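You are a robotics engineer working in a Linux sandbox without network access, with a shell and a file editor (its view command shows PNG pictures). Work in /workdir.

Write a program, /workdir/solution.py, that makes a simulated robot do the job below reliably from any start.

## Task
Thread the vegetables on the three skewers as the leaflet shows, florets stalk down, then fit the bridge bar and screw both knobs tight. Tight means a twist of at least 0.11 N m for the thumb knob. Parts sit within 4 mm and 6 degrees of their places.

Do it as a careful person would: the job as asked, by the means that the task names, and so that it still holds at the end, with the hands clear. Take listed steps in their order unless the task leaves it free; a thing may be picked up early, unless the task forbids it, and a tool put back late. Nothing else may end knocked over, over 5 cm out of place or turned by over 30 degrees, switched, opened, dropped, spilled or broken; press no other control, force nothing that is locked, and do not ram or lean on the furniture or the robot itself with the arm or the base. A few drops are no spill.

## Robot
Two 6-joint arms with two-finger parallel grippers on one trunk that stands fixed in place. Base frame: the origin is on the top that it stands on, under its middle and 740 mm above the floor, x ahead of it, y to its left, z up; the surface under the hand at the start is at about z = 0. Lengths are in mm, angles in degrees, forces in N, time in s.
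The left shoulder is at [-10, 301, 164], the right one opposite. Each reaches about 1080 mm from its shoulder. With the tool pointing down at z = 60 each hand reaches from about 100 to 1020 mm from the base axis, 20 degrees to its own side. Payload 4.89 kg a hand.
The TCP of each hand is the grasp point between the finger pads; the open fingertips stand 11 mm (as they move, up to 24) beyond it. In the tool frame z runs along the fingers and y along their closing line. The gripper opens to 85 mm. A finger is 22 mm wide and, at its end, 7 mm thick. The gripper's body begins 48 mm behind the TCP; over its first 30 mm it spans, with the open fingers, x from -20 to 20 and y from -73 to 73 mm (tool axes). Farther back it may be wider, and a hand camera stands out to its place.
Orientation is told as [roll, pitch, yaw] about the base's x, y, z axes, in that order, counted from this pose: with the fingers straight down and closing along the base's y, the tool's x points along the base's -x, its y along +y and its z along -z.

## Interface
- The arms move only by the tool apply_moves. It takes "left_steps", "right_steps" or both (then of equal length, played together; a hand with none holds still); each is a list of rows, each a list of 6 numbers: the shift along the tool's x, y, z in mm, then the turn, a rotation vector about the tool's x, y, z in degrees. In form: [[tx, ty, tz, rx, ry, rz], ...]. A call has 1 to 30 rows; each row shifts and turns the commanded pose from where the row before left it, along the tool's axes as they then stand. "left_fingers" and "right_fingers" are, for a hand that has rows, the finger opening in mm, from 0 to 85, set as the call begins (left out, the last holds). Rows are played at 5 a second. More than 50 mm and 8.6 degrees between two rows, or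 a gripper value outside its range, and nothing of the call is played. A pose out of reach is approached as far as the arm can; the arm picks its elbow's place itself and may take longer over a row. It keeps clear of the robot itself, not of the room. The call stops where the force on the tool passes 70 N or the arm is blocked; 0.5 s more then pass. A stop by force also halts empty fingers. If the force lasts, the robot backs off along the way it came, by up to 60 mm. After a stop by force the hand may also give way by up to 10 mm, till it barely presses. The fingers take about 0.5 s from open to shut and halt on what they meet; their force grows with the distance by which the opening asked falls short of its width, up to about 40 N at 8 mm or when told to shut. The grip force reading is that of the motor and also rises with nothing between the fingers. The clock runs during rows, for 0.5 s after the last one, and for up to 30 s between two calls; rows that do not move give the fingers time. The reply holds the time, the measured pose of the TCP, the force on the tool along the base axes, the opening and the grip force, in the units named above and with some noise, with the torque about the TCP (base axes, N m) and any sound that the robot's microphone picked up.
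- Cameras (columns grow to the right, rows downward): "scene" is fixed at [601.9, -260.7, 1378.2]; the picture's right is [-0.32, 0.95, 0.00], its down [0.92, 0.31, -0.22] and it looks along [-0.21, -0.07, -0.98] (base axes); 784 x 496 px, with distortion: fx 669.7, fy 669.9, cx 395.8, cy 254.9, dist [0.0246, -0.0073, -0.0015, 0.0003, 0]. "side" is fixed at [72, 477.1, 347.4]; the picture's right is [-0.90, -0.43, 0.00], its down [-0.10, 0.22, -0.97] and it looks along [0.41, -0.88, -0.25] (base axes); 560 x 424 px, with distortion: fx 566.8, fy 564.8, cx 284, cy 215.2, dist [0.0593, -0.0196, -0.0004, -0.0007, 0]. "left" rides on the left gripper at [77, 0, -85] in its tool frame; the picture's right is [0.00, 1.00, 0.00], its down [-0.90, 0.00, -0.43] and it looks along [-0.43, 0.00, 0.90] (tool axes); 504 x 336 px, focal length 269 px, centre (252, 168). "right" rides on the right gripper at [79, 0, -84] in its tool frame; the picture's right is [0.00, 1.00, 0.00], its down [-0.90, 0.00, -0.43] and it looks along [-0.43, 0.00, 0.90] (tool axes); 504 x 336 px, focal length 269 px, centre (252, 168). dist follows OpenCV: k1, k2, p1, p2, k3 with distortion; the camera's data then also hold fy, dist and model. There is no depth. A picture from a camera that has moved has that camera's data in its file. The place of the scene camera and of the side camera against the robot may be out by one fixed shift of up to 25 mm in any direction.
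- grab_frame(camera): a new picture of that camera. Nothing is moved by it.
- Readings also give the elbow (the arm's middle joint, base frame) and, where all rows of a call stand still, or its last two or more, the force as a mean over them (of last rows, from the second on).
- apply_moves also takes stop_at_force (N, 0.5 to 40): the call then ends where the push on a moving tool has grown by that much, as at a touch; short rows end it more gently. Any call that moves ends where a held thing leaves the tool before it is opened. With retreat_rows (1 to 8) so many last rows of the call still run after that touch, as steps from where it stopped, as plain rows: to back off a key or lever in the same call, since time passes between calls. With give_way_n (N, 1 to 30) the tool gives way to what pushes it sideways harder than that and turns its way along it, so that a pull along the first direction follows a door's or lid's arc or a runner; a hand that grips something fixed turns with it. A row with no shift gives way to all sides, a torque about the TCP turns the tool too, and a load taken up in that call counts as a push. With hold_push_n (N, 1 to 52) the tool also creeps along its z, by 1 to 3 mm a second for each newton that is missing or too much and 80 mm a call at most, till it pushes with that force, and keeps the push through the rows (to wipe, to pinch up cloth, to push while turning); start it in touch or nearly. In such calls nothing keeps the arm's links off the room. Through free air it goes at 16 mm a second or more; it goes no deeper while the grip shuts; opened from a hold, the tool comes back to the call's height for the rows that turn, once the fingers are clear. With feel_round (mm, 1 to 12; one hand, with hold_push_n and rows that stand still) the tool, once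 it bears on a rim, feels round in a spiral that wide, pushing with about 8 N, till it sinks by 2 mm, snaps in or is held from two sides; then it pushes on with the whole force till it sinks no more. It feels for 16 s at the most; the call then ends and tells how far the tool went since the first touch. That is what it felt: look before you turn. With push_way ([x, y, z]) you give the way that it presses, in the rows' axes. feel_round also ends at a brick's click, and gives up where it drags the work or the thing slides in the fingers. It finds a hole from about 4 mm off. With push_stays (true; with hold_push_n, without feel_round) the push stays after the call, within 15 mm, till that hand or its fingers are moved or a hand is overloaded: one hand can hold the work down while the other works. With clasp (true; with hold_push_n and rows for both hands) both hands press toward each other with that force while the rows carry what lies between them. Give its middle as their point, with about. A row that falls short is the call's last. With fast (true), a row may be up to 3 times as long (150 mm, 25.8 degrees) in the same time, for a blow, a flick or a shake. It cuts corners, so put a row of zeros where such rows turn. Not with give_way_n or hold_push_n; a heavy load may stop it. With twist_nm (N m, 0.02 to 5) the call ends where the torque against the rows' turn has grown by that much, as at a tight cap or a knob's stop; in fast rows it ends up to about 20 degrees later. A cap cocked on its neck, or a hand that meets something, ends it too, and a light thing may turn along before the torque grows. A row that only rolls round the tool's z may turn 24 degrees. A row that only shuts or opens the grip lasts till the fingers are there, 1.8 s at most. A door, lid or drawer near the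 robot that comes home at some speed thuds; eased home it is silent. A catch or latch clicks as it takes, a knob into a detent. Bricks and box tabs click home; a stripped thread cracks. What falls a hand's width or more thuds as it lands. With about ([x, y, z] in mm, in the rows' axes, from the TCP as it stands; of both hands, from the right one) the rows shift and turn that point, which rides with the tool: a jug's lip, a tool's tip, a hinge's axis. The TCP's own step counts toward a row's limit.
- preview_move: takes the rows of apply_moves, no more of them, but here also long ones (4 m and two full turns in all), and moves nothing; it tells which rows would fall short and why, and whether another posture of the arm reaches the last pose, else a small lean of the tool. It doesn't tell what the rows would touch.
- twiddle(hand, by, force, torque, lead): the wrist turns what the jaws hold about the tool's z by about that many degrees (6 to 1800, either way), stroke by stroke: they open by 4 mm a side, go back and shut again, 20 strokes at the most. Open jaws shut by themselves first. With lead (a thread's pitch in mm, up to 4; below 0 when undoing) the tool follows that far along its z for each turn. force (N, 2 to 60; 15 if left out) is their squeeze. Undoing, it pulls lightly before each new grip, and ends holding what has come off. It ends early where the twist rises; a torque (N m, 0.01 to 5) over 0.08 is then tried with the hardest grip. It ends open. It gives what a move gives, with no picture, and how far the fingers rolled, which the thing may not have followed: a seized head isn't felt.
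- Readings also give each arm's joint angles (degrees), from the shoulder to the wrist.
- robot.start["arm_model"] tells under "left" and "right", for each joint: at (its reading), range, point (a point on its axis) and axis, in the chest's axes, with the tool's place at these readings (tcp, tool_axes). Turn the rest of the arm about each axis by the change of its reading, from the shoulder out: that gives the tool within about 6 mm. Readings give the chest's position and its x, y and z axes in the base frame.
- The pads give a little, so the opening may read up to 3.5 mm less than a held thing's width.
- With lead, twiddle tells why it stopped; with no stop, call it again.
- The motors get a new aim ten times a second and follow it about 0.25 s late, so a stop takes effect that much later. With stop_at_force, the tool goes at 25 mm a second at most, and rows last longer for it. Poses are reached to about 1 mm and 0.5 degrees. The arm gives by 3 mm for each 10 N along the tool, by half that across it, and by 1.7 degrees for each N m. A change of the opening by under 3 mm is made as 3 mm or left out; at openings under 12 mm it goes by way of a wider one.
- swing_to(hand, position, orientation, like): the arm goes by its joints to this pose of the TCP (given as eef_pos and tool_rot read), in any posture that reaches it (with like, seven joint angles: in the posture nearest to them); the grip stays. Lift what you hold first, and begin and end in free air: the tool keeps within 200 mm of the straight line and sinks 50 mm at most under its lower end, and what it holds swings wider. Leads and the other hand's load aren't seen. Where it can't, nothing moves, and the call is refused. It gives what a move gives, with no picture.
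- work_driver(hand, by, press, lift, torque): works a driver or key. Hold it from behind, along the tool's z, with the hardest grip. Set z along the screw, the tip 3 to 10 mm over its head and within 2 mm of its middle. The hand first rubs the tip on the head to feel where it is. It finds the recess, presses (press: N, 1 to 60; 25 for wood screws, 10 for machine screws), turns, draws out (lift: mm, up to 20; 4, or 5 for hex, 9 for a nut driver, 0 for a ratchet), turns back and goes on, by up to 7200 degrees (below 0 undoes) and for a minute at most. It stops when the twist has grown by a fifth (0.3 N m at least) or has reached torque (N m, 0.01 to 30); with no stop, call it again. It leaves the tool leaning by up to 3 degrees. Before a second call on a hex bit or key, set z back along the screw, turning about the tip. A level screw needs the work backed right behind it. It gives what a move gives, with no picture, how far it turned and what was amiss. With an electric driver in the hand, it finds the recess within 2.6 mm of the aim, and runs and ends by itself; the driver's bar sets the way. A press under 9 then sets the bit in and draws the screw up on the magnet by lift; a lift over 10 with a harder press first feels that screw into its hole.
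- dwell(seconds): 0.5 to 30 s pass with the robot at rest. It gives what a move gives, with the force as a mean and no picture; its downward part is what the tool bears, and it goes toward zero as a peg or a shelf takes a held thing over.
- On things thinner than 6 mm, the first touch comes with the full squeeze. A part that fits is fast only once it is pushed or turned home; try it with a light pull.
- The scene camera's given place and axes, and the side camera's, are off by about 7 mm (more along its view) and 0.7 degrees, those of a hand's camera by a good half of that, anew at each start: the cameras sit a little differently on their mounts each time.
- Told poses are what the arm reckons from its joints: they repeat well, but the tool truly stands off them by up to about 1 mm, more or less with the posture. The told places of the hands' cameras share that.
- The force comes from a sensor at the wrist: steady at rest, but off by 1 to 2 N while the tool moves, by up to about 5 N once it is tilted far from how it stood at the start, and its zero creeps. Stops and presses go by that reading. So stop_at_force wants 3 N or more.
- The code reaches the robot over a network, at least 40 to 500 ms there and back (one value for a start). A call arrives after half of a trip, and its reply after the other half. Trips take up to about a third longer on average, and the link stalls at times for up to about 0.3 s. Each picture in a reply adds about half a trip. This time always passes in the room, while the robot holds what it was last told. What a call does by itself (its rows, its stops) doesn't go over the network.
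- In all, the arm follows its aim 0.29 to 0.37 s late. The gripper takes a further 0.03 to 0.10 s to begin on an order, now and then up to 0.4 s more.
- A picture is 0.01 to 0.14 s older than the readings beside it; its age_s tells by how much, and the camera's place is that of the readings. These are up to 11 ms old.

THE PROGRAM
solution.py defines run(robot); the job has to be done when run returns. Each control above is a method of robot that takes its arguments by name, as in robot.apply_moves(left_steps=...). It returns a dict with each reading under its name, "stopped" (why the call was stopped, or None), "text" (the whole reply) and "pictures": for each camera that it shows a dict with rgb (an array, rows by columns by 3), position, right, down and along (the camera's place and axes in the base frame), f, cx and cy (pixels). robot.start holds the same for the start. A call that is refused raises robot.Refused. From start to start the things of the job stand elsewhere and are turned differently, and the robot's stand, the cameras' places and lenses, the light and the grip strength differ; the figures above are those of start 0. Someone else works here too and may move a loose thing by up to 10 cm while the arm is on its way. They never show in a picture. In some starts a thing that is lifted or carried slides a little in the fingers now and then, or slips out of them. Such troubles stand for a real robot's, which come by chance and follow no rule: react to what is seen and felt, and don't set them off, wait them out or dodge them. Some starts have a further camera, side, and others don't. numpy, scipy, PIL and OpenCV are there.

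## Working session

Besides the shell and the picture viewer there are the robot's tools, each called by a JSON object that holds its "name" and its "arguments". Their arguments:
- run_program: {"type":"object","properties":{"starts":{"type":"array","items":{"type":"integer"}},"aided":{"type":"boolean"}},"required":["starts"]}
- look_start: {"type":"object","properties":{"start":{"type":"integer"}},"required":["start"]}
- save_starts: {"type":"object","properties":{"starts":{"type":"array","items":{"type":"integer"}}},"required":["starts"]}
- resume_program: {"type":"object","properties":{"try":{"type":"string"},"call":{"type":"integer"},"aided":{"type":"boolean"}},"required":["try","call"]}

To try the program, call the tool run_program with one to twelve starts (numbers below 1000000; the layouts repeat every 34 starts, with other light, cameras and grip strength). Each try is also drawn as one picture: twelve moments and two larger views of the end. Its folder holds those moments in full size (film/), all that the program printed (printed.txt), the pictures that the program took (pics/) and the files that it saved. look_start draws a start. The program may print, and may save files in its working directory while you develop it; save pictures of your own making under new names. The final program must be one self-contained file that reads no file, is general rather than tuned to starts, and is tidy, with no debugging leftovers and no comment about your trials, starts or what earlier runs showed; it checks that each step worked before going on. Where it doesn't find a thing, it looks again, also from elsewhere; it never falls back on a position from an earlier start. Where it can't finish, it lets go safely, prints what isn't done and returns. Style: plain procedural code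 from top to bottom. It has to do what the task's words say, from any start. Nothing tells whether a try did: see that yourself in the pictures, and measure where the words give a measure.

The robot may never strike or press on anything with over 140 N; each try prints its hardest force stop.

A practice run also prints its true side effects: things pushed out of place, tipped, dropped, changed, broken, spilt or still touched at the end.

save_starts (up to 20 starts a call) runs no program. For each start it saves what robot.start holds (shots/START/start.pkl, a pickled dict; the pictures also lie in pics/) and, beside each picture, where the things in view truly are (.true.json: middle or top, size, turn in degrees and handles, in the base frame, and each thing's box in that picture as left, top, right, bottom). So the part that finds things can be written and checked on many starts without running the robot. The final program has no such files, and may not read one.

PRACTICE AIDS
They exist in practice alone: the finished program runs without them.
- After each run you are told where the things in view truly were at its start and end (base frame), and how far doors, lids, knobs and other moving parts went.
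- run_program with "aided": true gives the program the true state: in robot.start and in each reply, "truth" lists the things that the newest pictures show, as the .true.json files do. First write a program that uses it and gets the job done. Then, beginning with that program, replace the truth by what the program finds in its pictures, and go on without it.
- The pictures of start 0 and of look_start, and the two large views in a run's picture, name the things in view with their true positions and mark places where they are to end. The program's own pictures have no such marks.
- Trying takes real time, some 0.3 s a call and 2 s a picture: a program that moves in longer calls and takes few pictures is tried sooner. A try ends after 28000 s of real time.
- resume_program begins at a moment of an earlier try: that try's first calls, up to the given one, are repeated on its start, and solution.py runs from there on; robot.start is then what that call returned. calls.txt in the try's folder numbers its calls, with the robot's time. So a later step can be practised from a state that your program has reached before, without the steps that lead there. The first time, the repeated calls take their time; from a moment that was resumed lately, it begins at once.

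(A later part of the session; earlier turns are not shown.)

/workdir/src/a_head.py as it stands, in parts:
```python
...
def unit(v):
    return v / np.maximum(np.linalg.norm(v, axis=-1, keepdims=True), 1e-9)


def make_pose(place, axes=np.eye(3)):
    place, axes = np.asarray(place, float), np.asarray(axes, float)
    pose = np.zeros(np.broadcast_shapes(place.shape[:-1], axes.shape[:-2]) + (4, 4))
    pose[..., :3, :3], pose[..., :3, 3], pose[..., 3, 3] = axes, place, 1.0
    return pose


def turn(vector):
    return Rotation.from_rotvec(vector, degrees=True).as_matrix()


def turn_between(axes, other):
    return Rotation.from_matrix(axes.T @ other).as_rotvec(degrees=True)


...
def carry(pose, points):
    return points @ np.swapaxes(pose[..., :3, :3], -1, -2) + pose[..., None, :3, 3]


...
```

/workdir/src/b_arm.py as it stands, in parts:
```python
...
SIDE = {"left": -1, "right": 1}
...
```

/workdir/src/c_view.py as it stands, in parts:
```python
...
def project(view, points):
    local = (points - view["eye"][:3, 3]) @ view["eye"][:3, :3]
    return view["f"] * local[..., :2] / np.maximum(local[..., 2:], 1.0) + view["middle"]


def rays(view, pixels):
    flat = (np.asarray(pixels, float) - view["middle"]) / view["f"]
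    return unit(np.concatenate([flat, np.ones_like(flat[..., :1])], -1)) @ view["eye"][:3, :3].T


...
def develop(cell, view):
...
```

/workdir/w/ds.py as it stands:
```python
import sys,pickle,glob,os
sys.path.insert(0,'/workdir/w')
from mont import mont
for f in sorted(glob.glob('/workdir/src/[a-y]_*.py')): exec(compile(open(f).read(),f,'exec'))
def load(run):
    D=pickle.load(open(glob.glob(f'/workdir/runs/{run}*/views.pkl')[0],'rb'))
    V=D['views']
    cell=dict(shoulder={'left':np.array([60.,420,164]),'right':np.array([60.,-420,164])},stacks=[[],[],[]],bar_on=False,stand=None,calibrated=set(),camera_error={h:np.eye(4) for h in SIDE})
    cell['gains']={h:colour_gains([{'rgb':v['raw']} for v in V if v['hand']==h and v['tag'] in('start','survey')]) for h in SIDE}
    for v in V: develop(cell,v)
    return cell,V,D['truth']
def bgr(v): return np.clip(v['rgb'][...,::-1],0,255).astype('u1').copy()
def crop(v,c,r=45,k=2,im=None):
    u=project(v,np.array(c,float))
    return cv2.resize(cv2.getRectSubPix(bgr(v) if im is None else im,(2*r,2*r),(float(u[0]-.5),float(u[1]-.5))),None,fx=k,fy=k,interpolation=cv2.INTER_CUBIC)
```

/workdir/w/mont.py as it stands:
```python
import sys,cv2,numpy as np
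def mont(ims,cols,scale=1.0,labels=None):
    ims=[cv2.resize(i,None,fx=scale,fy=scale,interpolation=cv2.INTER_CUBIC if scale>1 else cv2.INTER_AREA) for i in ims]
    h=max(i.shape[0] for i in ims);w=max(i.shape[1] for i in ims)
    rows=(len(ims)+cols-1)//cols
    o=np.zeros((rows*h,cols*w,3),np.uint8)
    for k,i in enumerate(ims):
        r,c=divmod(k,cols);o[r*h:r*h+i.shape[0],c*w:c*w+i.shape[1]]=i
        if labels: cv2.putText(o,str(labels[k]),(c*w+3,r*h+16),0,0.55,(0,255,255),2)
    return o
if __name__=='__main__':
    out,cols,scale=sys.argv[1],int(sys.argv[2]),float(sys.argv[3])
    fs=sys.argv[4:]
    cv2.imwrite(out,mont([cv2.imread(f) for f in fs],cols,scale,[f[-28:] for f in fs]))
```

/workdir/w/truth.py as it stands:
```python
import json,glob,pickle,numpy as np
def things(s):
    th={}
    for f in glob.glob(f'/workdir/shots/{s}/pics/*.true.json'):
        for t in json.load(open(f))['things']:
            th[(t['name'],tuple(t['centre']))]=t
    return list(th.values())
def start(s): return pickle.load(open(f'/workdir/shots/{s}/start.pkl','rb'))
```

View /workdir/w/a.png

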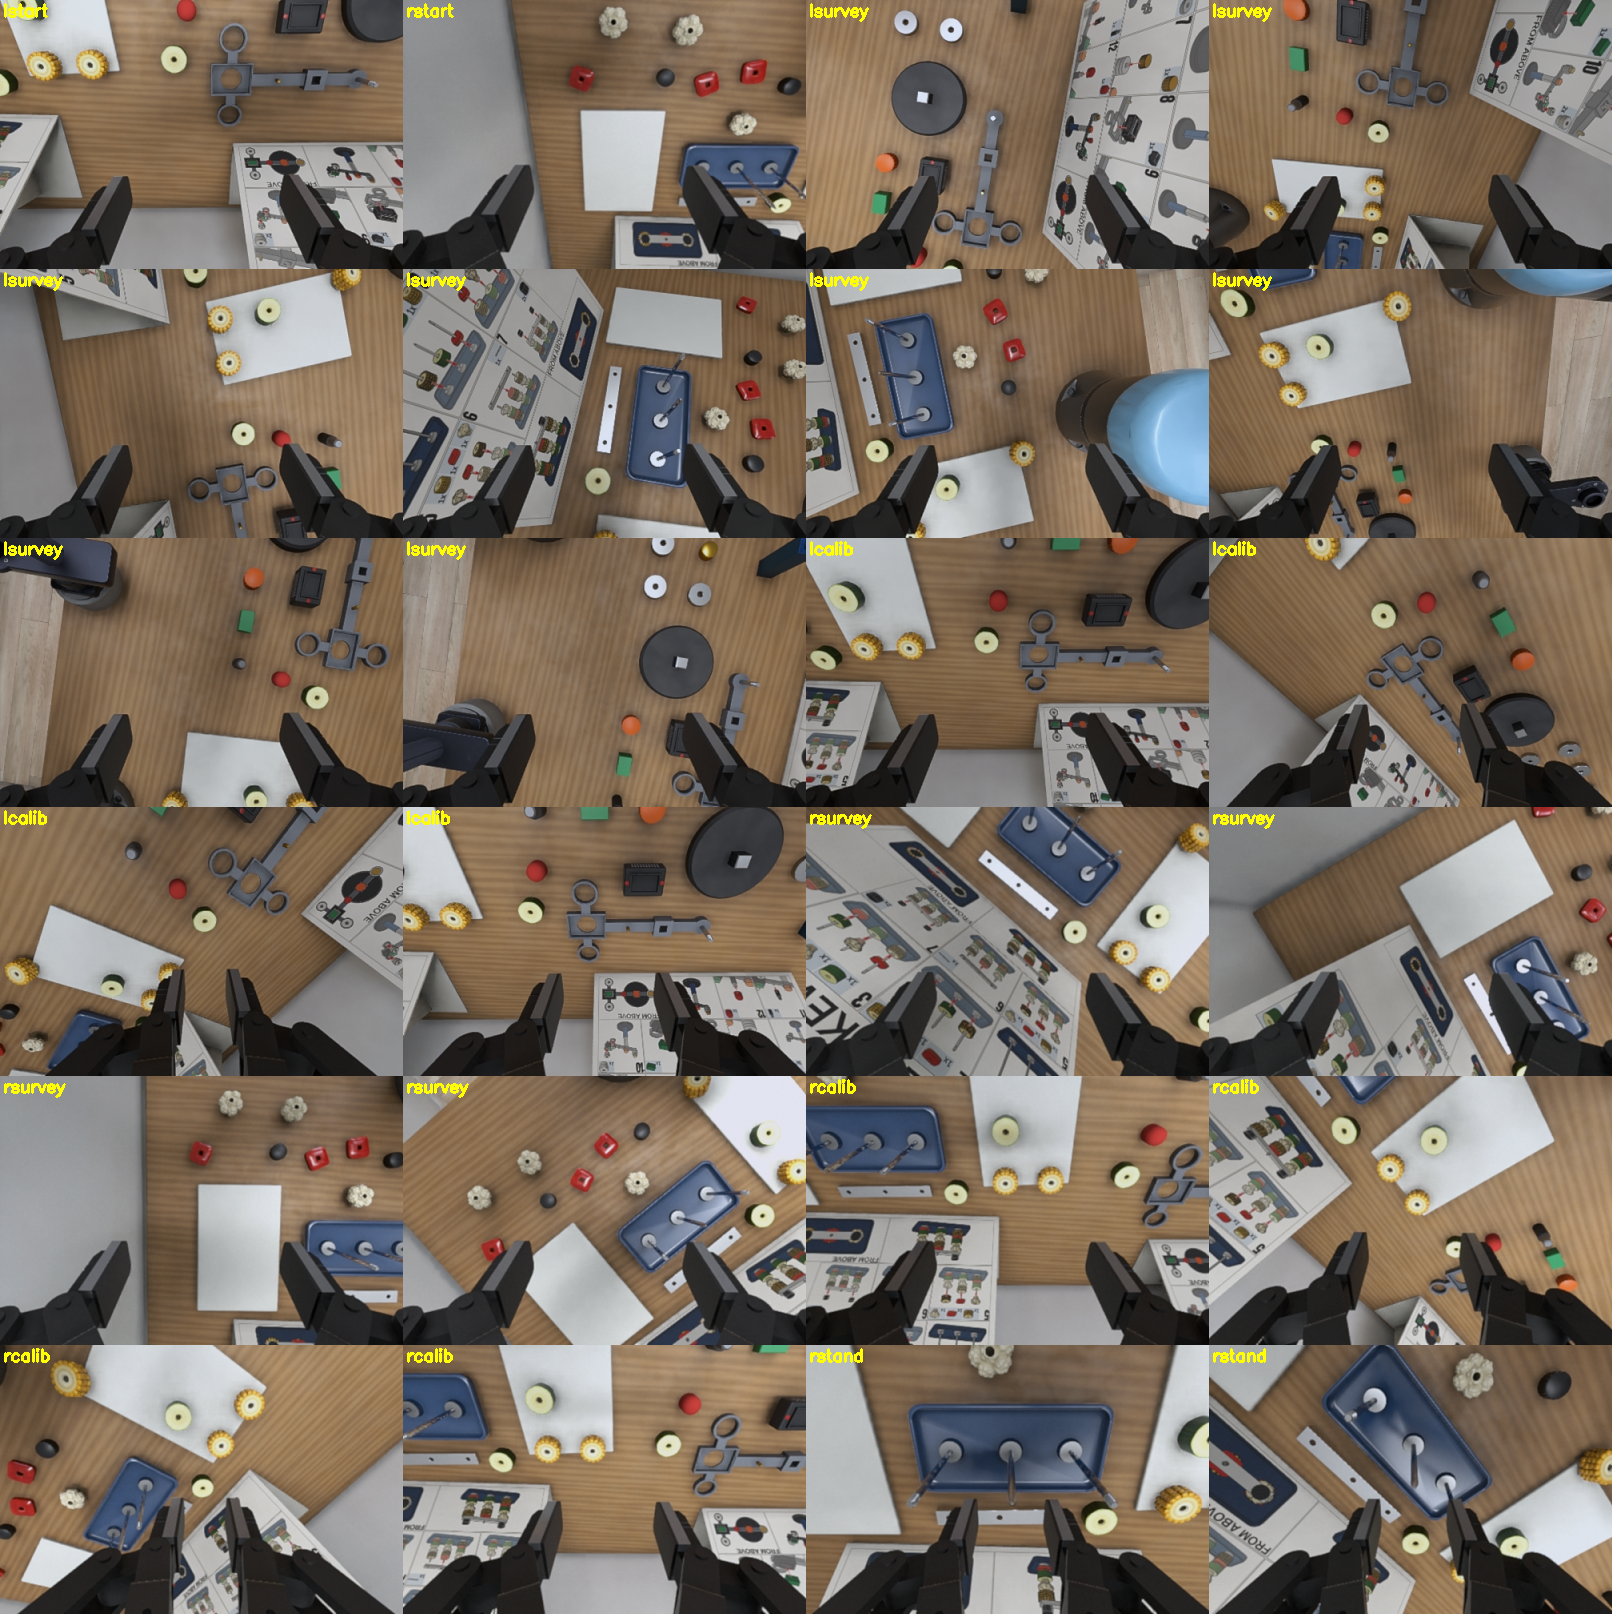

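View /workdir/start0/pics/000_scene.png

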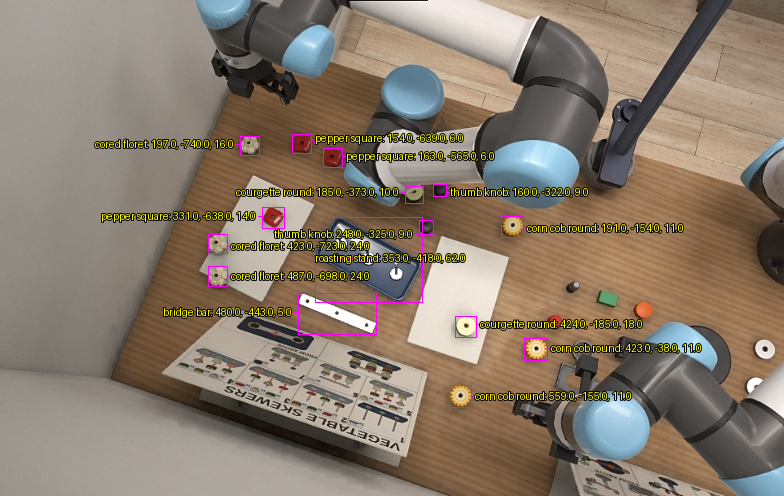

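```bash
cd /workdir/w; cat lib0.py; python - <<'E'
from truth import *
for s in (12,3):
    print(s)
    for t in things(s): print('  ',t['name'],t['centre'],t['yaw'],t['tilt'])
E
ls ../runs/004_start12 ../runs/004_start12/pics | head -30; cat ../runs/004_start12/printed.txt | head -30
```

```text
import numpy as np, cv2, pickle, time
from scipy.spatial.transform import Rotation as Rot
R0=np.diag([-1.,1,-1])
def rpy(r,p,y): return Rot.from_euler('xyz',[r,p,y],degrees=True).as_matrix()@R0
S={'cmd':{}}
def note(r):
    S['r']=r
    if 'truth' in r:S['truth']=r['truth']
    return r
def pose(h):
    r=S['r']; return np.array(r[h+'_eef_pos'],float), rpy(*r[h+'_tool_rot'])
def rows_to(p,R,p1,R1,step=45,ang=8):
    rv=Rot.from_matrix(R.T@R1).as_rotvec(degrees=True)
    n=int(max(1,np.ceil(np.linalg.norm(p1-p)/step),np.ceil(np.linalg.norm(rv)/ang)))
    rows=[];d=(p1-p)/n;dR=Rot.from_rotvec(rv/n,degrees=True).as_matrix()
    for i in range(n):
        rows.append([*map(float,R.T@d),*map(float,rv/n)]);R=R@dR
    return rows
def show(h,tag,r):
    print(tag,'->',r[h+'_eef_pos'],r[h+'_tool_rot'],'F',r[h+'_wrist_force'],r[h+'_torque'],'w',r[h+'_gripper_width'],r[h+'_grip_force'],'t',r['t'],r['stopped'],{k:v for k,v in r.items() if not k.startswith(('left_','right_','chest','left joints','right joints','hardest','stops so')) and k not in('t','text','truth','pictures','stopped')})
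def go(robot,h,p1,R1=None,fingers=None,step=45,still=2,**kw):
    p,R=S['cmd'].get(h) or pose(h)
    if R1 is None:R1=R
    p1=np.array(p1,float)
    rows=rows_to(p,R,p1,R1,step)+[[0.]*6]*still
    while rows:
        a={h+'_steps':rows[:30]};rows=rows[30:]
        if fingers is not None:a[h+'_fingers']=fingers
        r=note(robot.apply_moves(**a,**kw))
        if r['stopped']:break
    if r['stopped'] or 'hold_push_n' in kw: S['cmd'][h]=pose(h)
    else:
        pm,Rm=pose(h)
        S['cmd'][h]=(0.5*(p1+pm),R1@Rot.from_rotvec(0.3*Rot.from_matrix(R1.T@Rm).as_rotvec()).as_matrix()) if still and not kw else (p1,R1)
    show(h,'go %s'%np.round(p1,1),r)
    return r
def grip(robot,h,w,n=3):
    r=note(robot.apply_moves(**{h+'_steps':[[0.]*6]*n,h+'_fingers':w}));show(h,'grip %s'%w,r);return r
shots=[]
def snap(robot,c,tag=''):
    r=robot.grab_frame(camera=c)
    pic=dict(r['pictures'][c]);pic['tag']=tag;pic['cam']=c;pic['truth']=r.get('truth')
    if 'truth' in r:S['truth']=r['truth']
    pic['read']={k:v for k,v in S['r'].items() if k not in('pictures','text','arm_model','truth')}
    shots.append(pic);pickle.dump(shots,open('shots.pkl','wb'))
    return r
def near(name,p):
    T=[t for t in S['truth'] if t['name'].startswith(name)]
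    return min(T,key=lambda t:np.linalg.norm(np.array(t['centre'][:2])-p[:2]))
12
   roasting stand [368.0, -140.0, 62.0] -90.0 0
   corn cob round [124.0, -23.0, 11.0] -92.0 0
   pepper square [233.0, -132.0, 6.0] 102.0 0
   courgette round [164.0, 122.0, 10.0] -33.0 0
   cored floret [547.0, -452.0, 16.0] 52.0 0
   courgette round [262.0, 50.0, 18.0] 11.0 0
   cored floret [283.0, -357.0, 24.0] -57.0 0
   corn cob round [203.0, -56.0, 11.0] -121.0 0
   pepper square [284.0, -465.0, 6.0] -81.0 0
   pepper square [372.0, -328.0, 14.0] 157.0 0
   courgette round [382.0, 228.0, 10.0] -124.0 0
   cored floret [83.0, -260.0, 16.0] -124.0 0
   corn cob round [400.0, 48.0, 19.0] -64.0 0
   bridge bar [468.0, -171.0, 5.0] 79.0 0
   thumb knob [265.0, -71.0, 9.0] 96.0 0
   thumb knob [207.0, -275.0, 9.0] 180.0 0
3
   roasting stand [345.0, -155.0, 62.0] -98.0 0
   corn cob round [179.0, -93.0, 11.0] -121.0 0
   pepper square [300.0, -349.0, 14.0] -86.0 0
   courgette round [103.0, 1.0, 10.0] -115.0 0
   cored floret [249.0, -436.0, 17.0] -101.0 56
   courgette round [554.0, 217.0, 10.0] 179.0 0
   cored floret [400.0, -482.0, 16.0] 40.0 0
   corn cob round [530.0, 120.0, 11.0] -122.0 0
   pepper square [164.0, -284.0, 6.0] -106.0 0
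   pepper square [493.0, -296.0, 12.0] -80.0 19
   courgette round [321.0, 115.0, 18.0] -127.0 0
   cored floret [362.0, -326.0, 24.0] -77.0 0
   corn cob round [347.0, 47.0, 19.0] -75.0 0
   bridge bar [477.0, -159.0, 5.0] -79.0 0
   thumb knob [343.0, 205.0, 9.0] -117.0 0
   thumb knob [212.0, -182.0, 9.0] 129.0 0
../runs/004_start12:
calls.txt
film
film.png
pics
printed.txt
shots.pkl
solution.py

../runs/004_start12/pics:
000_left.json
000_left.png
000_right.json
000_right.png
000_scene.json
000_scene.png
000_side.json
000_side.png
003_left.json
003_left.png
006_left.json
006_left.png
009_left.json
009_left.png
013_left.json
013_left.png
018_left.json
018_left.png
023_left.json
023_left.png
go [382. 228. 200.] -> [381.9, 227.8, 200.0] [0.0, 0.1, 0.0] F [-0.1, -0.8, 0.0] [0.09, -0.02, 0.03] w 65.3 0.0 t 2.6 None {}
go [382. 228.  70.] -> [381.5, 227.7, 70.3] [0.0, 0.1, 0.0] F [-0.5, -0.1, 0.2] [-0.02, -0.05, 0.03] w 65.3 0.2 t 4.4 None {}
go [382. 228.  25.] -> [381.8, 227.7, 25.7] [0.0, 0.1, 0.0] F [-0.6, -0.4, -0.1] [0.05, -0.08, 0.01] w 65.3 0.2 t 6.9 None {}
grip 0 -> [381.8, 227.6, 26.2] [0.0, 0.1, 0.0] F [-0.8, -0.1, 2.6] [0.07, -0.03, 0.02] w 35.6 30.6 t 9.5 None {}
go [382. 228. 190.] -> [382.5, 227.4, 190.1] [0.0, 0.1, 0.0] F [-0.1, -0.1, -0.7] [0.02, 0.0, -0.01] w 35.6 30.3 t 11.5 None {}
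go [ 368. -140.  190.] -> [368.0, -140.0, 189.4] [0.0, 0.1, 0.0] F [-0.4, 0.0, -0.1] [-0.03, -0.06, -0.01] w 35.6 30.8 t 14.9 None {}
go [ 368. -140.  155.] -> [368.2, -139.9, 155.0] [0.1, 0.1, 0.0] F [-0.4, 0.3, 0.3] [-0.02, -0.07, 0.01] w 35.6 30.1 t 16.4 None {}
go [ 368. -140.  145.] -> [368.0, -139.8, 145.4] [0.1, 0.1, 0.0] F [-0.4, -0.3, -0.1] [0.04, -0.05, 0.0] w 35.6 30.3 t 18.8 None {}
go [ 368. -140.  135.] -> [368.1, -139.8, 135.0] [0.1, 0.1, 0.0] F [0.1, -0.1, 0.0] [0.01, 0.03, 0.02] w 35.6 30.7 t 20.9 None {}
go [ 368. -140.  120.] -> [367.8, -139.9, 120.1] [0.1, 0.1, 0.0] F [-0.3, -0.5, 0.0] [0.05, -0.04, 0.04] w 35.6 30.9 t 23.1 None {}
go [ 368. -140.  100.] -> [368.0, -140.0, 99.8] [0.1, 0.1, 0.0] F [-0.3, -0.5, -0.3] [0.08, -0.05, 0.03] w 35.6 30.5 t 26.2 None {}
go [ 368. -140.   85.] -> [367.9, -139.8, 84.9] [0.1, 0.1, 0.0] F [-0.2, 0.2, 0.1] [0.0, -0.05, 0.01] w 35.6 30.8 t 28.6 None {}
grip 55 -> [367.9, -139.8, 84.9] [0.1, 0.1, 0.0] F [-0.2, 0.2, 0.5] [-0.02, -0.05, 0.02] w 55.2 0.1 t 30.2 None {}
{'name': 'courgette round', 'centre': [368.0, -140.0, 26.0], 'size': [40.0, 38.0, 20.0], 'yaw': -123.0, 'tilt': 0, 'foot_top_z': [16.0, 36.0]}
go [ 368. -140.  190.] -> [367.8, -140.1, 189.8] [0.1, 0.1, 0.0] F [-0.2, -0.3, -0.5] [0.02, -0.02, 0.0] w 55.2 0.0 t 32.5 None {}
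{'name': 'courgette round', 'centre': [368.0, -140.0, 26.0], 'size': [40.0, 38.0, 20.0], 'yaw': -123.0, 'tilt': 0, 'foot_top_z': [16.0, 36.0]} {'name': 'roasting stand', 'centre': [368.0, -140.0, 62.0], 'size': [210.0, 100.0, 124.0], 'yaw': -90.0, 'tilt': 0, 'foot_top_z': [0.0, 124.0]}
go [400.  48. 200.] -> [399.7, 47.8, 199.9] [0.0, 0.2, 0.0] F [-0.3, -0.2, 0.1] [0.01, -0.04, -0.01] w 65.3 0.0 t 35.1 None {}
go [400.  48.  78.] -> [400.1, 47.9, 78.1] [0.1, -0.2, 0.0] F [-0.5, 0.1, -0.1] [-0.03, -0.08, 0.04] w 65.3 0.1 t 36.9 None {}
go [400.  48.  33.] -> [400.7, 47.6, 32.7] [0.1, -0.2, 0.0] F [-0.2, -0.5, 0.0] [0.06, -0.02, 0.02] w 65.3 0.0 t 39.3 None {}
grip 0 -> [400.7, 47.5, 32.9] [0.0, -0.2, 0.0] F [0.1, -0.5, -0.1] [0.05, 0.02, 0.03] w 42.4 33.9 t 42.0 None {}
go [400.  48. 190.] -> [400.1, 47.8, 190.3] [0.1, -0.2, 0.0] F [-0.1, -0.3, -0.4] [0.03, -0.01, -0.02] w 42.4 33.8 t 44.0 None {}
go [368. -80. 190.] -> [367.5, -79.6, 190.2] [0.1, -0.2, 0.0] F [-0.3, 0.0, -0.4] [0.0, -0.03, 0.02] w 42.4 33.9 t 46.2 None {}
go [368. -80. 155.] -> [367.8, -80.0, 155.3] [0.1, -0.2, 0.0] F [-0.1, -0.1, -0.3] [0.02, 0.0, 0.02] w 42.4 33.6 t 47.7 None {}
go [368. -80. 145.] -> [367.9, -79.7, 148.2] [0.1, -0.2, 0.0] F [0.2, -0.4, 0.8] [0.03, 0.02, 0.02] w 42.4 33.0 t 49.9 stopped in row 6 (left hand): the force on the tool changed by as much as was asked; the commanded pose now lies on the row's line, as far along as the tool got {'stopped in row 6 (left hand)': "the force on the tool changed by as much as was asked; the commanded pose now lies on the row's line, as far along as the tool got"}
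grip 55 -> [367.9, -79.7, 148.2] [0.1, -0.2, 0.0] F [0.2, -0.5, 0.4] [0.05, 0.06, 0.03] w 55.2 0.1 t 51.6 None {}
{'name': 'corn cob round', 'centre': [344.0, -80.0, 25.0], 'size': [43.0, 41.0, 22.0], 'yaw': -38.0, 'tilt': 18, 'foot_top_z': [6.0, 43.0]}
go [368. -80. 190.] -> [368.1, -79.4, 190.0] [0.1, -0.2, 0.0] F [-0.5, -0.6, -0.1] [0.1, -0.07, -0.01] w 55.2 0.1 t 53.4 None {}
{'name': 'corn cob round', 'centre': [344.0, -80.0, 25.0], 'size': [43.0, 41.0, 22.0], 'yaw': -38.0, 'tilt': 18, 'foot_top_z': [6.0, 43.0]} {'name': 'roasting stand', 'centre': [368.0, -140.0, 62.0], 'size': [210.0, 100.0, 124.0], 'yaw': -90.0, 'tilt': 0, 'foot_top_z': [0.0, 124.0]}
go [ 233. -132.  200.] -> [232.8, -132.2, 200.1] [-0.1, 0.1, 11.8] F [0.1, -0.3, -0.2] [0.02, 0.0, 0.0] w 65.3 0.0 t 55.8 None {}
go [ 233. -132.   70.] -> [233.2, -132.0, 69.9] [-0.1, 0.1, 11.8] F [-0.1, -0.5, 0.0] [0.06, -0.02, 0.0] w 65.3 0.1 t 57.7 None {}
```

```bash
cd /workdir/w; cat > t1.py <<'E'
from ds import *
ims=[]
for r in ('006_start3','006_start6','006_start20'):
    cell,V,T=load(r)
    ims+=[bgr(v) for v in V if v['tag']=='stand'][:2]
cv2.imwrite('a.png',mont(ims,2,1.7))
E
python t1.py
```

```text
(no output)
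```

View /workdir/w/a.png

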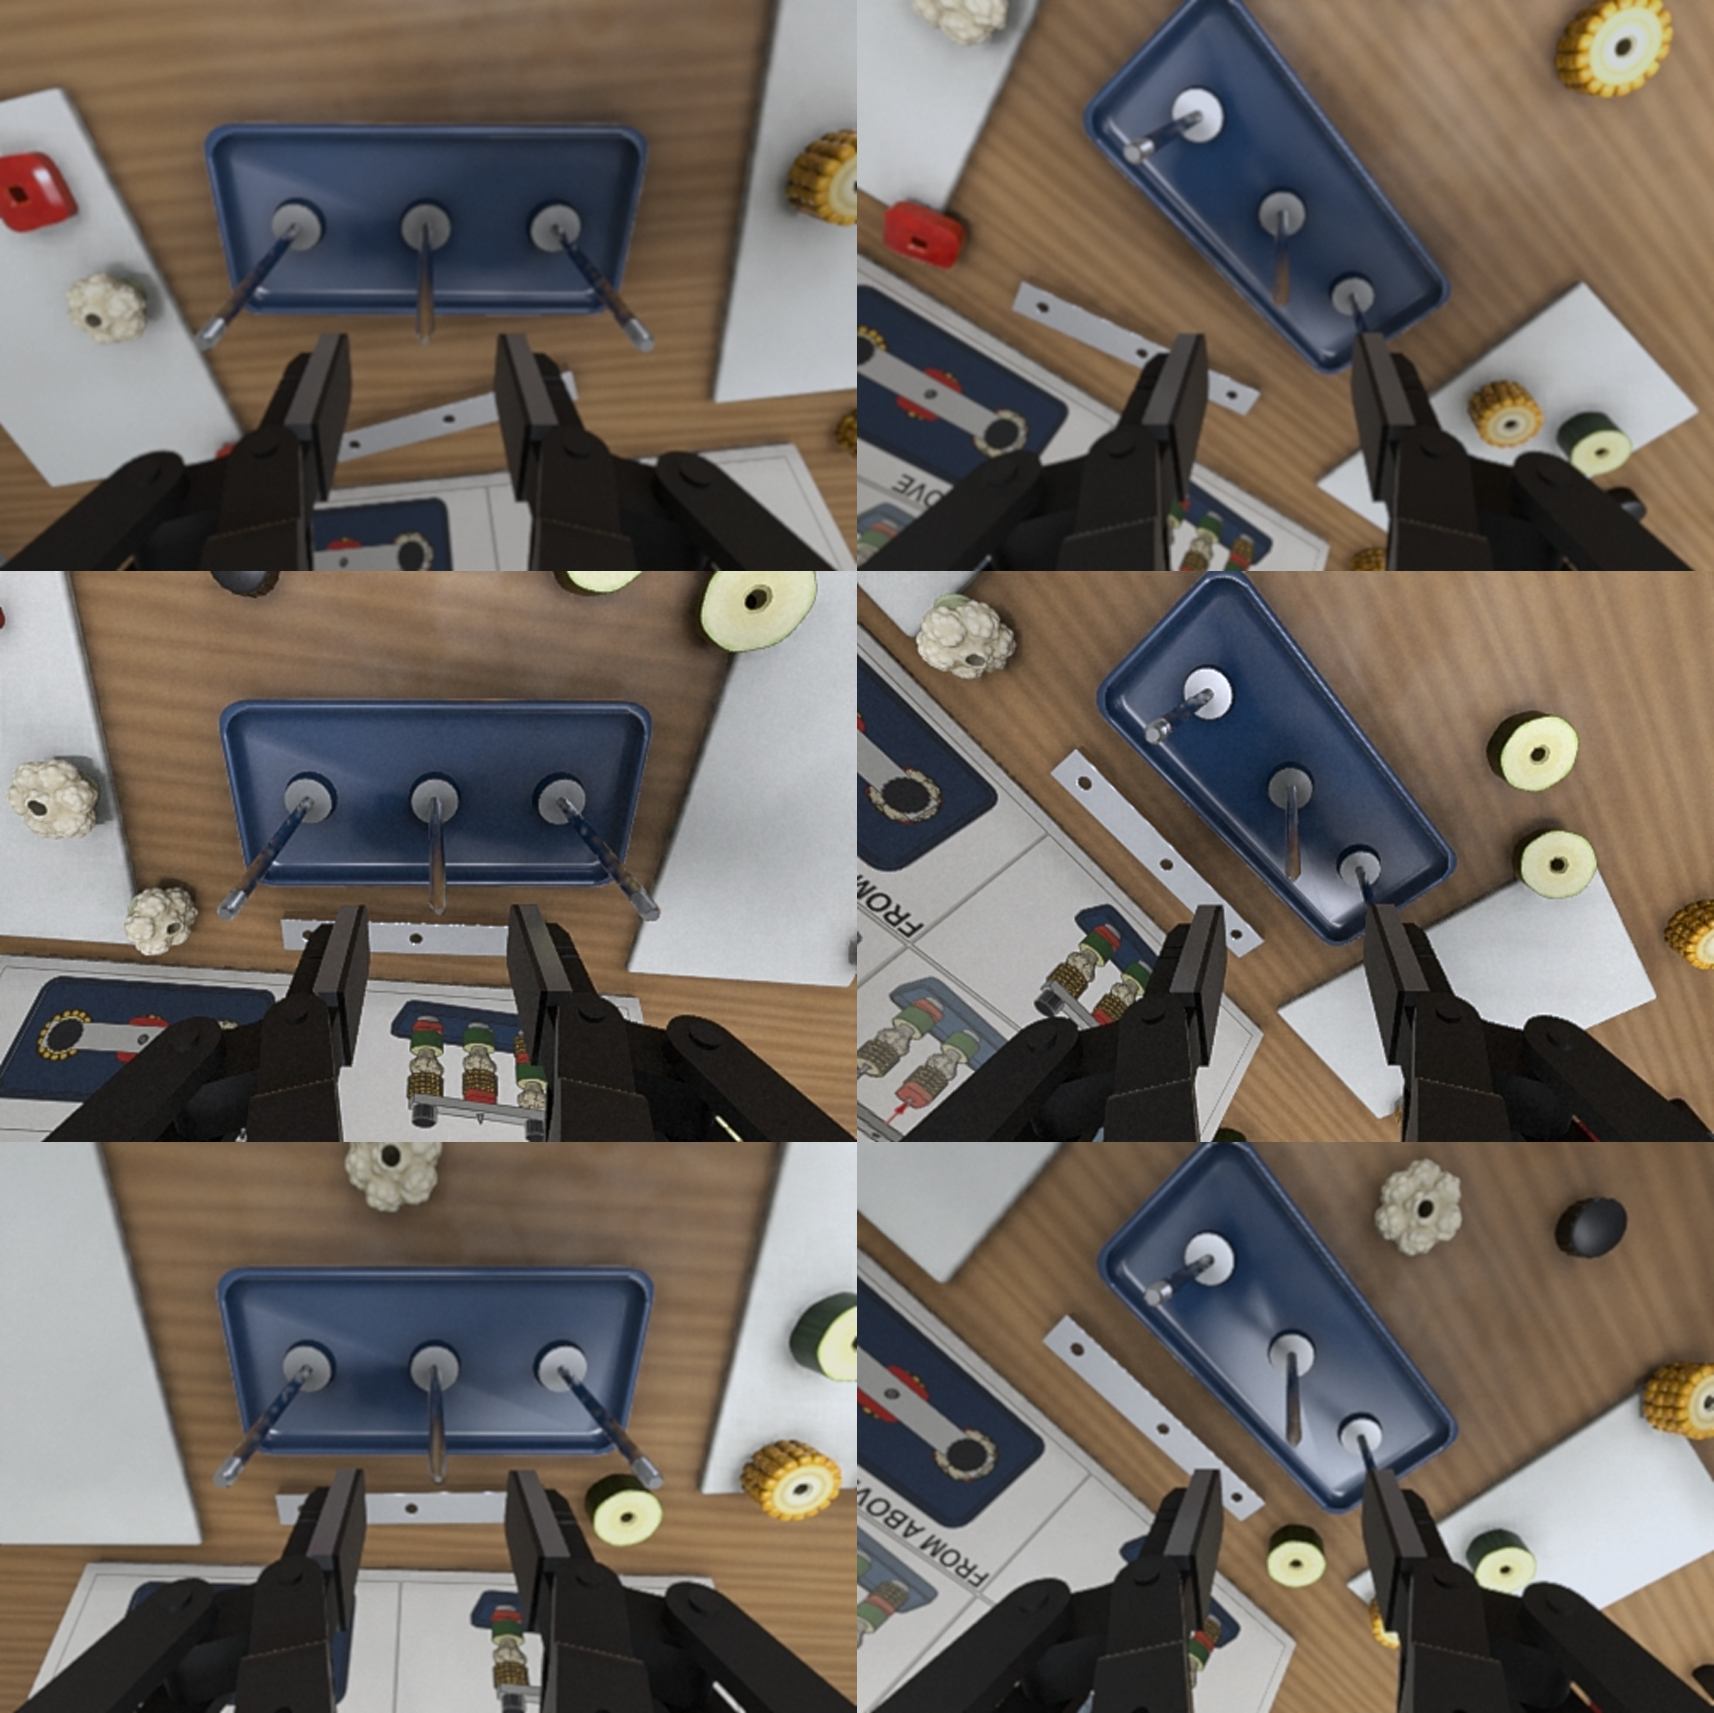

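```bash
cd /workdir; cat > src/d_calib.py <<'E'
# ---------------------------------------------------------------- how a hand's camera sits on its mount

def features(view):
    if "features" not in view:
        grey = np.clip(view["rgb"].mean(2), 0, 255).astype(np.uint8)
        finder = cv2.SIFT_create(700, contrastThreshold=0.02, enable_precise_upscale=True)
        points, looks = finder.detectAndCompute(grey, cv2.erode(view["free"], np.ones((9, 9), np.uint8)))
        view["features"] = np.reshape([point.pt for point in points], (-1, 2)) + 0.5, looks
    return view["features"]


def meeting(eye, way, other_eye, other_way):
    """For pairs of sight lines: by how much they miss each other (radians), and where they come closest."""
    base = other_eye - eye
    normal, other_normal = np.cross(unit(base), way), np.cross(unit(base), other_way)
    miss = np.sum(normal * other_way, -1) / np.sqrt(np.sum(normal ** 2 + other_normal ** 2, -1) + 1e-9)
    across = np.cross(way, other_way)
    reach = np.sum(np.cross(base, other_way) * across, -1) / (np.sum(across ** 2, -1) + 1e-12)
    return miss, eye + reach[..., None] * way


def shared_points(view, other):
    """The pixels at which two views show the same spots."""
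    (pixels, looks), (other_pixels, other_looks) = features(view), features(other)
    if min(len(pixels), len(other_pixels)) < 10 or np.linalg.norm(view["eye"][:3, 3] - other["eye"][:3, 3]) < 30:
        return np.zeros((0, 2, 2))
    pairs = np.reshape([(pixels[best.queryIdx], other_pixels[best.trainIdx])
                        for best, second in cv2.BFMatcher().knnMatch(looks, other_looks, k=2)
                        if best.distance < 0.75 * second.distance], (-1, 2, 2))
    miss, spots = meeting(view["eye"][:3, 3], rays(view, pairs[:, 0]), other["eye"][:3, 3], rays(other, pairs[:, 1]))
    return pairs[(abs(miss) < 0.035) & (spots[:, 2] > -40) & (spots[:, 2] < 0.8 * view["eye"][2, 3])]


def calibrate(cell, hand, views):
    """Finds the camera's true place on the hand, as that at which the views' sight lines meet best."""
    told, ways, weights = [], [], []
    for view, other in itertools.combinations(views, 2):
        pairs = shared_points(view, other)
        if len(pairs) >= 10:
            told += [(view["told"], other["told"])] * len(pairs)
            ways += list(unit(np.concatenate([(pairs - view["middle"]) / view["f"], np.ones((len(pairs), 2, 1))], -1)))
            weights += [view["f"] * min(1.0, np.sqrt(40 / len(pairs)))] * len(pairs)
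    if len(told) < 60:
        return False
    told, ways = np.array(told), np.array(ways)

    def misses(error):
        eyes = told @ make_pose(error[:3], turn(error[3:]))
        sight = np.einsum("nkij,nkj->nki", eyes[..., :3, :3], ways)
        return np.r_[weights * meeting(eyes[:, 0, :3, 3], sight[:, 0], eyes[:, 1, :3, 3], sight[:, 1])[0],
                     error / [15, 15, 15, 1.5, 1.5, 1.5]]

    error = np.zeros(6)
    for scale in (2.0, 0.3):
        error = optimize.least_squares(misses, error, loss="cauchy", f_scale=scale).x
    cell["camera_error"][hand] = make_pose(error[:3], turn(error[3:]))
    cell["calibrated"].add(hand)
    for view in views:
        develop(cell, view)
    return True


E
cd w; cat > t_cal2.py <<'E'
from ds import *
import time
np.set_printoptions(precision=2,suppress=True)
def ev(cell,h): E=cell['camera_error'][h]; return np.r_[E[:3,3],turn_between(np.eye(3),E[:3,:3])]
for r,h in(('006_start3','left'),('006_start6','left'),('006_start20','left'),('006_start20','right')):
    cell,V,T=load(r);V=[v for v in V if v['hand']==h]
    print(r,h)
    for tags in(None,('calib',),('survey','start'),('calib','survey','start'),('calib','survey','start','stand'),('corn','pepper','courgette','floret','knob','bar')):
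        cell['camera_error'][h]=np.eye(4)
        for v in V: develop(cell,v)
        t=time.time();ok=calibrate(cell,h,[v for v in V if tags is None or v['tag'] in tags])
        print('  ',ev(cell,h),ok,round(time.time()-t,1),tags)
E
python t_cal2.py
```

```text
006_start3 left
   [ 1.1   2.26  1.4  -0.12  0.18 -0.09] True 5.4 None
   [-0.23  2.38  1.73 -0.15  0.39 -0.23] True 0.1 ('calib',)
   [ 1.4   2.24  0.93 -0.12  0.14 -0.11] True 0.2 ('survey', 'start')
   [ 1.04  2.34  1.4  -0.13  0.19 -0.11] True 0.7 ('calib', 'survey', 'start')
   [ 1.17  2.43  1.47 -0.11  0.17 -0.11] True 0.9 ('calib', 'survey', 'start', 'stand')
   [ 0.66  3.88 -2.43 -0.23  0.25 -0.11] True 0.5 ('corn', 'pepper', 'courgette', 'floret', 'knob', 'bar')
006_start6 left
   [-2.7   0.93 -1.99 -0.2  -0.07  0.2 ] True 4.9 None
   [-2.44  0.04  0.98 -0.06 -0.06 -0.01] True 0.1 ('calib',)
   [-2.43  1.22 -2.55 -0.15 -0.1   0.25] True 0.2 ('survey', 'start')
   [-2.29  1.   -2.47 -0.18 -0.13  0.24] True 0.4 ('calib', 'survey', 'start')
   [-2.45  0.65 -2.32 -0.24 -0.1   0.22] True 0.6 ('calib', 'survey', 'start', 'stand')
   [-2.87 -1.62  2.53 -0.42  0.02  0.25] True 0.6 ('corn', 'pepper', 'courgette', 'floret', 'knob', 'bar')
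006_start20 left
   [-2.2  -1.91 -3.63 -0.06 -0.01  0.47] True 2.0 None
   [-1.66 -2.96 -1.99 -0.09 -0.09  0.5 ] True 0.1 ('calib',)
   [-2.01 -1.73 -3.66 -0.12 -0.02  0.44] True 0.2 ('survey', 'start')
   [-1.99 -2.09 -3.56 -0.07 -0.04  0.47] True 0.4 ('calib', 'survey', 'start')
   [-1.99 -2.09 -3.56 -0.07 -0.04  0.47] True 0.3 ('calib', 'survey', 'start', 'stand')
   [-2.32 -3.07 -0.59  0.07  0.07  0.42] True 0.1 ('corn', 'pepper', 'courgette', 'floret', 'knob', 'bar')
006_start20 right
   [-2.12  3.16 -1.09 -0.22 -0.09 -0.35] True 2.4 None
   [-2.5   2.22  0.36 -0.23  0.05 -0.55] True 0.1 ('calib',)
   [ 2.23  3.5   0.69 -0.26 -0.07 -0.01] True 0.1 ('survey', 'start')
   [-2.21  2.79 -0.41 -0.25 -0.05 -0.33] True 0.1 ('calib', 'survey', 'start')
   [-2.15  2.69 -0.48 -0.28 -0.06 -0.33] True 0.2 ('calib', 'survey', 'start', 'stand')
   [-1.8   3.27 -0.82 -0.19 -0.2  -0.33] True 0.3 ('corn', 'pepper', 'courgette', 'floret', 'knob', 'bar')
```

```bash
cd /workdir/w; cat >> ds.py <<'E'
def loadc(run):
    f=f'/workdir/w/cal_{run}.pkl'
    cell,V,T=load(run)
    if not os.path.exists(f):
        for h in SIDE:
            vs=[v for v in V if v['hand']==h]
            if len(vs)>3: calibrate(cell,h,vs)
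        pickle.dump(cell['camera_error'],open(f,'wb'))
    cell['camera_error']=pickle.load(open(f,'rb'));cell['calibrated']=set(SIDE)
    for v in V: develop(cell,v)
    return cell,V,T
def ortho(v,pose,xr,yr,z=0,k=4):
    X,Y=np.meshgrid(np.arange(xr[0],xr[1],1/k)+.5/k,np.arange(yr[0],yr[1],1/k)+.5/k)
    P=carry(pose,np.stack([X,Y,0*X+z],-1).reshape(-1,3)).reshape(X.shape+(3,))
    u=project(v,P).astype('f4')-.5
    return cv2.remap(bgr(v),u[...,0],u[...,1],cv2.INTER_CUBIC)
def grid(im,xr,yr,k,xs=(),ys=(),c=(0,255,255)):
    o=im.copy()
    for x in xs: o[::3,int((x-xr[0])*k)]=c
    for y in ys: o[int((y-yr[0])*k),::3]=c
    return o
def tpose(t): return make_pose(t['centre'],turn([0,0,t['yaw']]))
np.set_printoptions(precision=2,suppress=True,linewidth=160)
E
cat > t1.py <<'E'
from ds import *
ims=[]
for r in ('006_start6','006_start20'):
    cell,V,T=loadc(r)
    S=[t for t in T if t['name'][:4]=='roas'][0];P=tpose(S);P[2,3]=0
    print(S)
    for v in [v for v in V if v['tag']=='stand'][:1]:
        xr,yr=(-115,115),(-60,60)
        ims.append(grid(ortho(v,P,xr,yr,16),xr,yr,4,(-105,-66,0,66,105),(-50,0,50)))
        ims.append(grid(ortho(v,P,xr,yr,124),xr,yr,4,(-66,0,66),(0,)))
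    for v in [v for v in V if v['tag']=='bar'][:2]:
        xr,yr=(-115,115),(-30,30)
        ims.append(grid(ortho(v,tpose(v['truth']),xr,yr,5),xr,yr,4,(-82,-66,0,66,82),(-11,0,11)))
cv2.imwrite('a.png',np.vstack([np.hstack(ims[k:k+2]) for k in range(0,8,2)]))
E
python t1.py
```

```text
{'name': 'roasting stand', 'centre': [382.0, -125.0, 62.0], 'size': [210.0, 100.0, 124.0], 'yaw': -85.0, 'tilt': 0, 'foot_top_z': [0.0, 124.0]}
{'name': 'roasting stand', 'centre': [368.0, -540.0, 62.0], 'size': [210.0, 100.0, 124.0], 'yaw': -90.0, 'tilt': 0, 'foot_top_z': [0.0, 124.0]}
```

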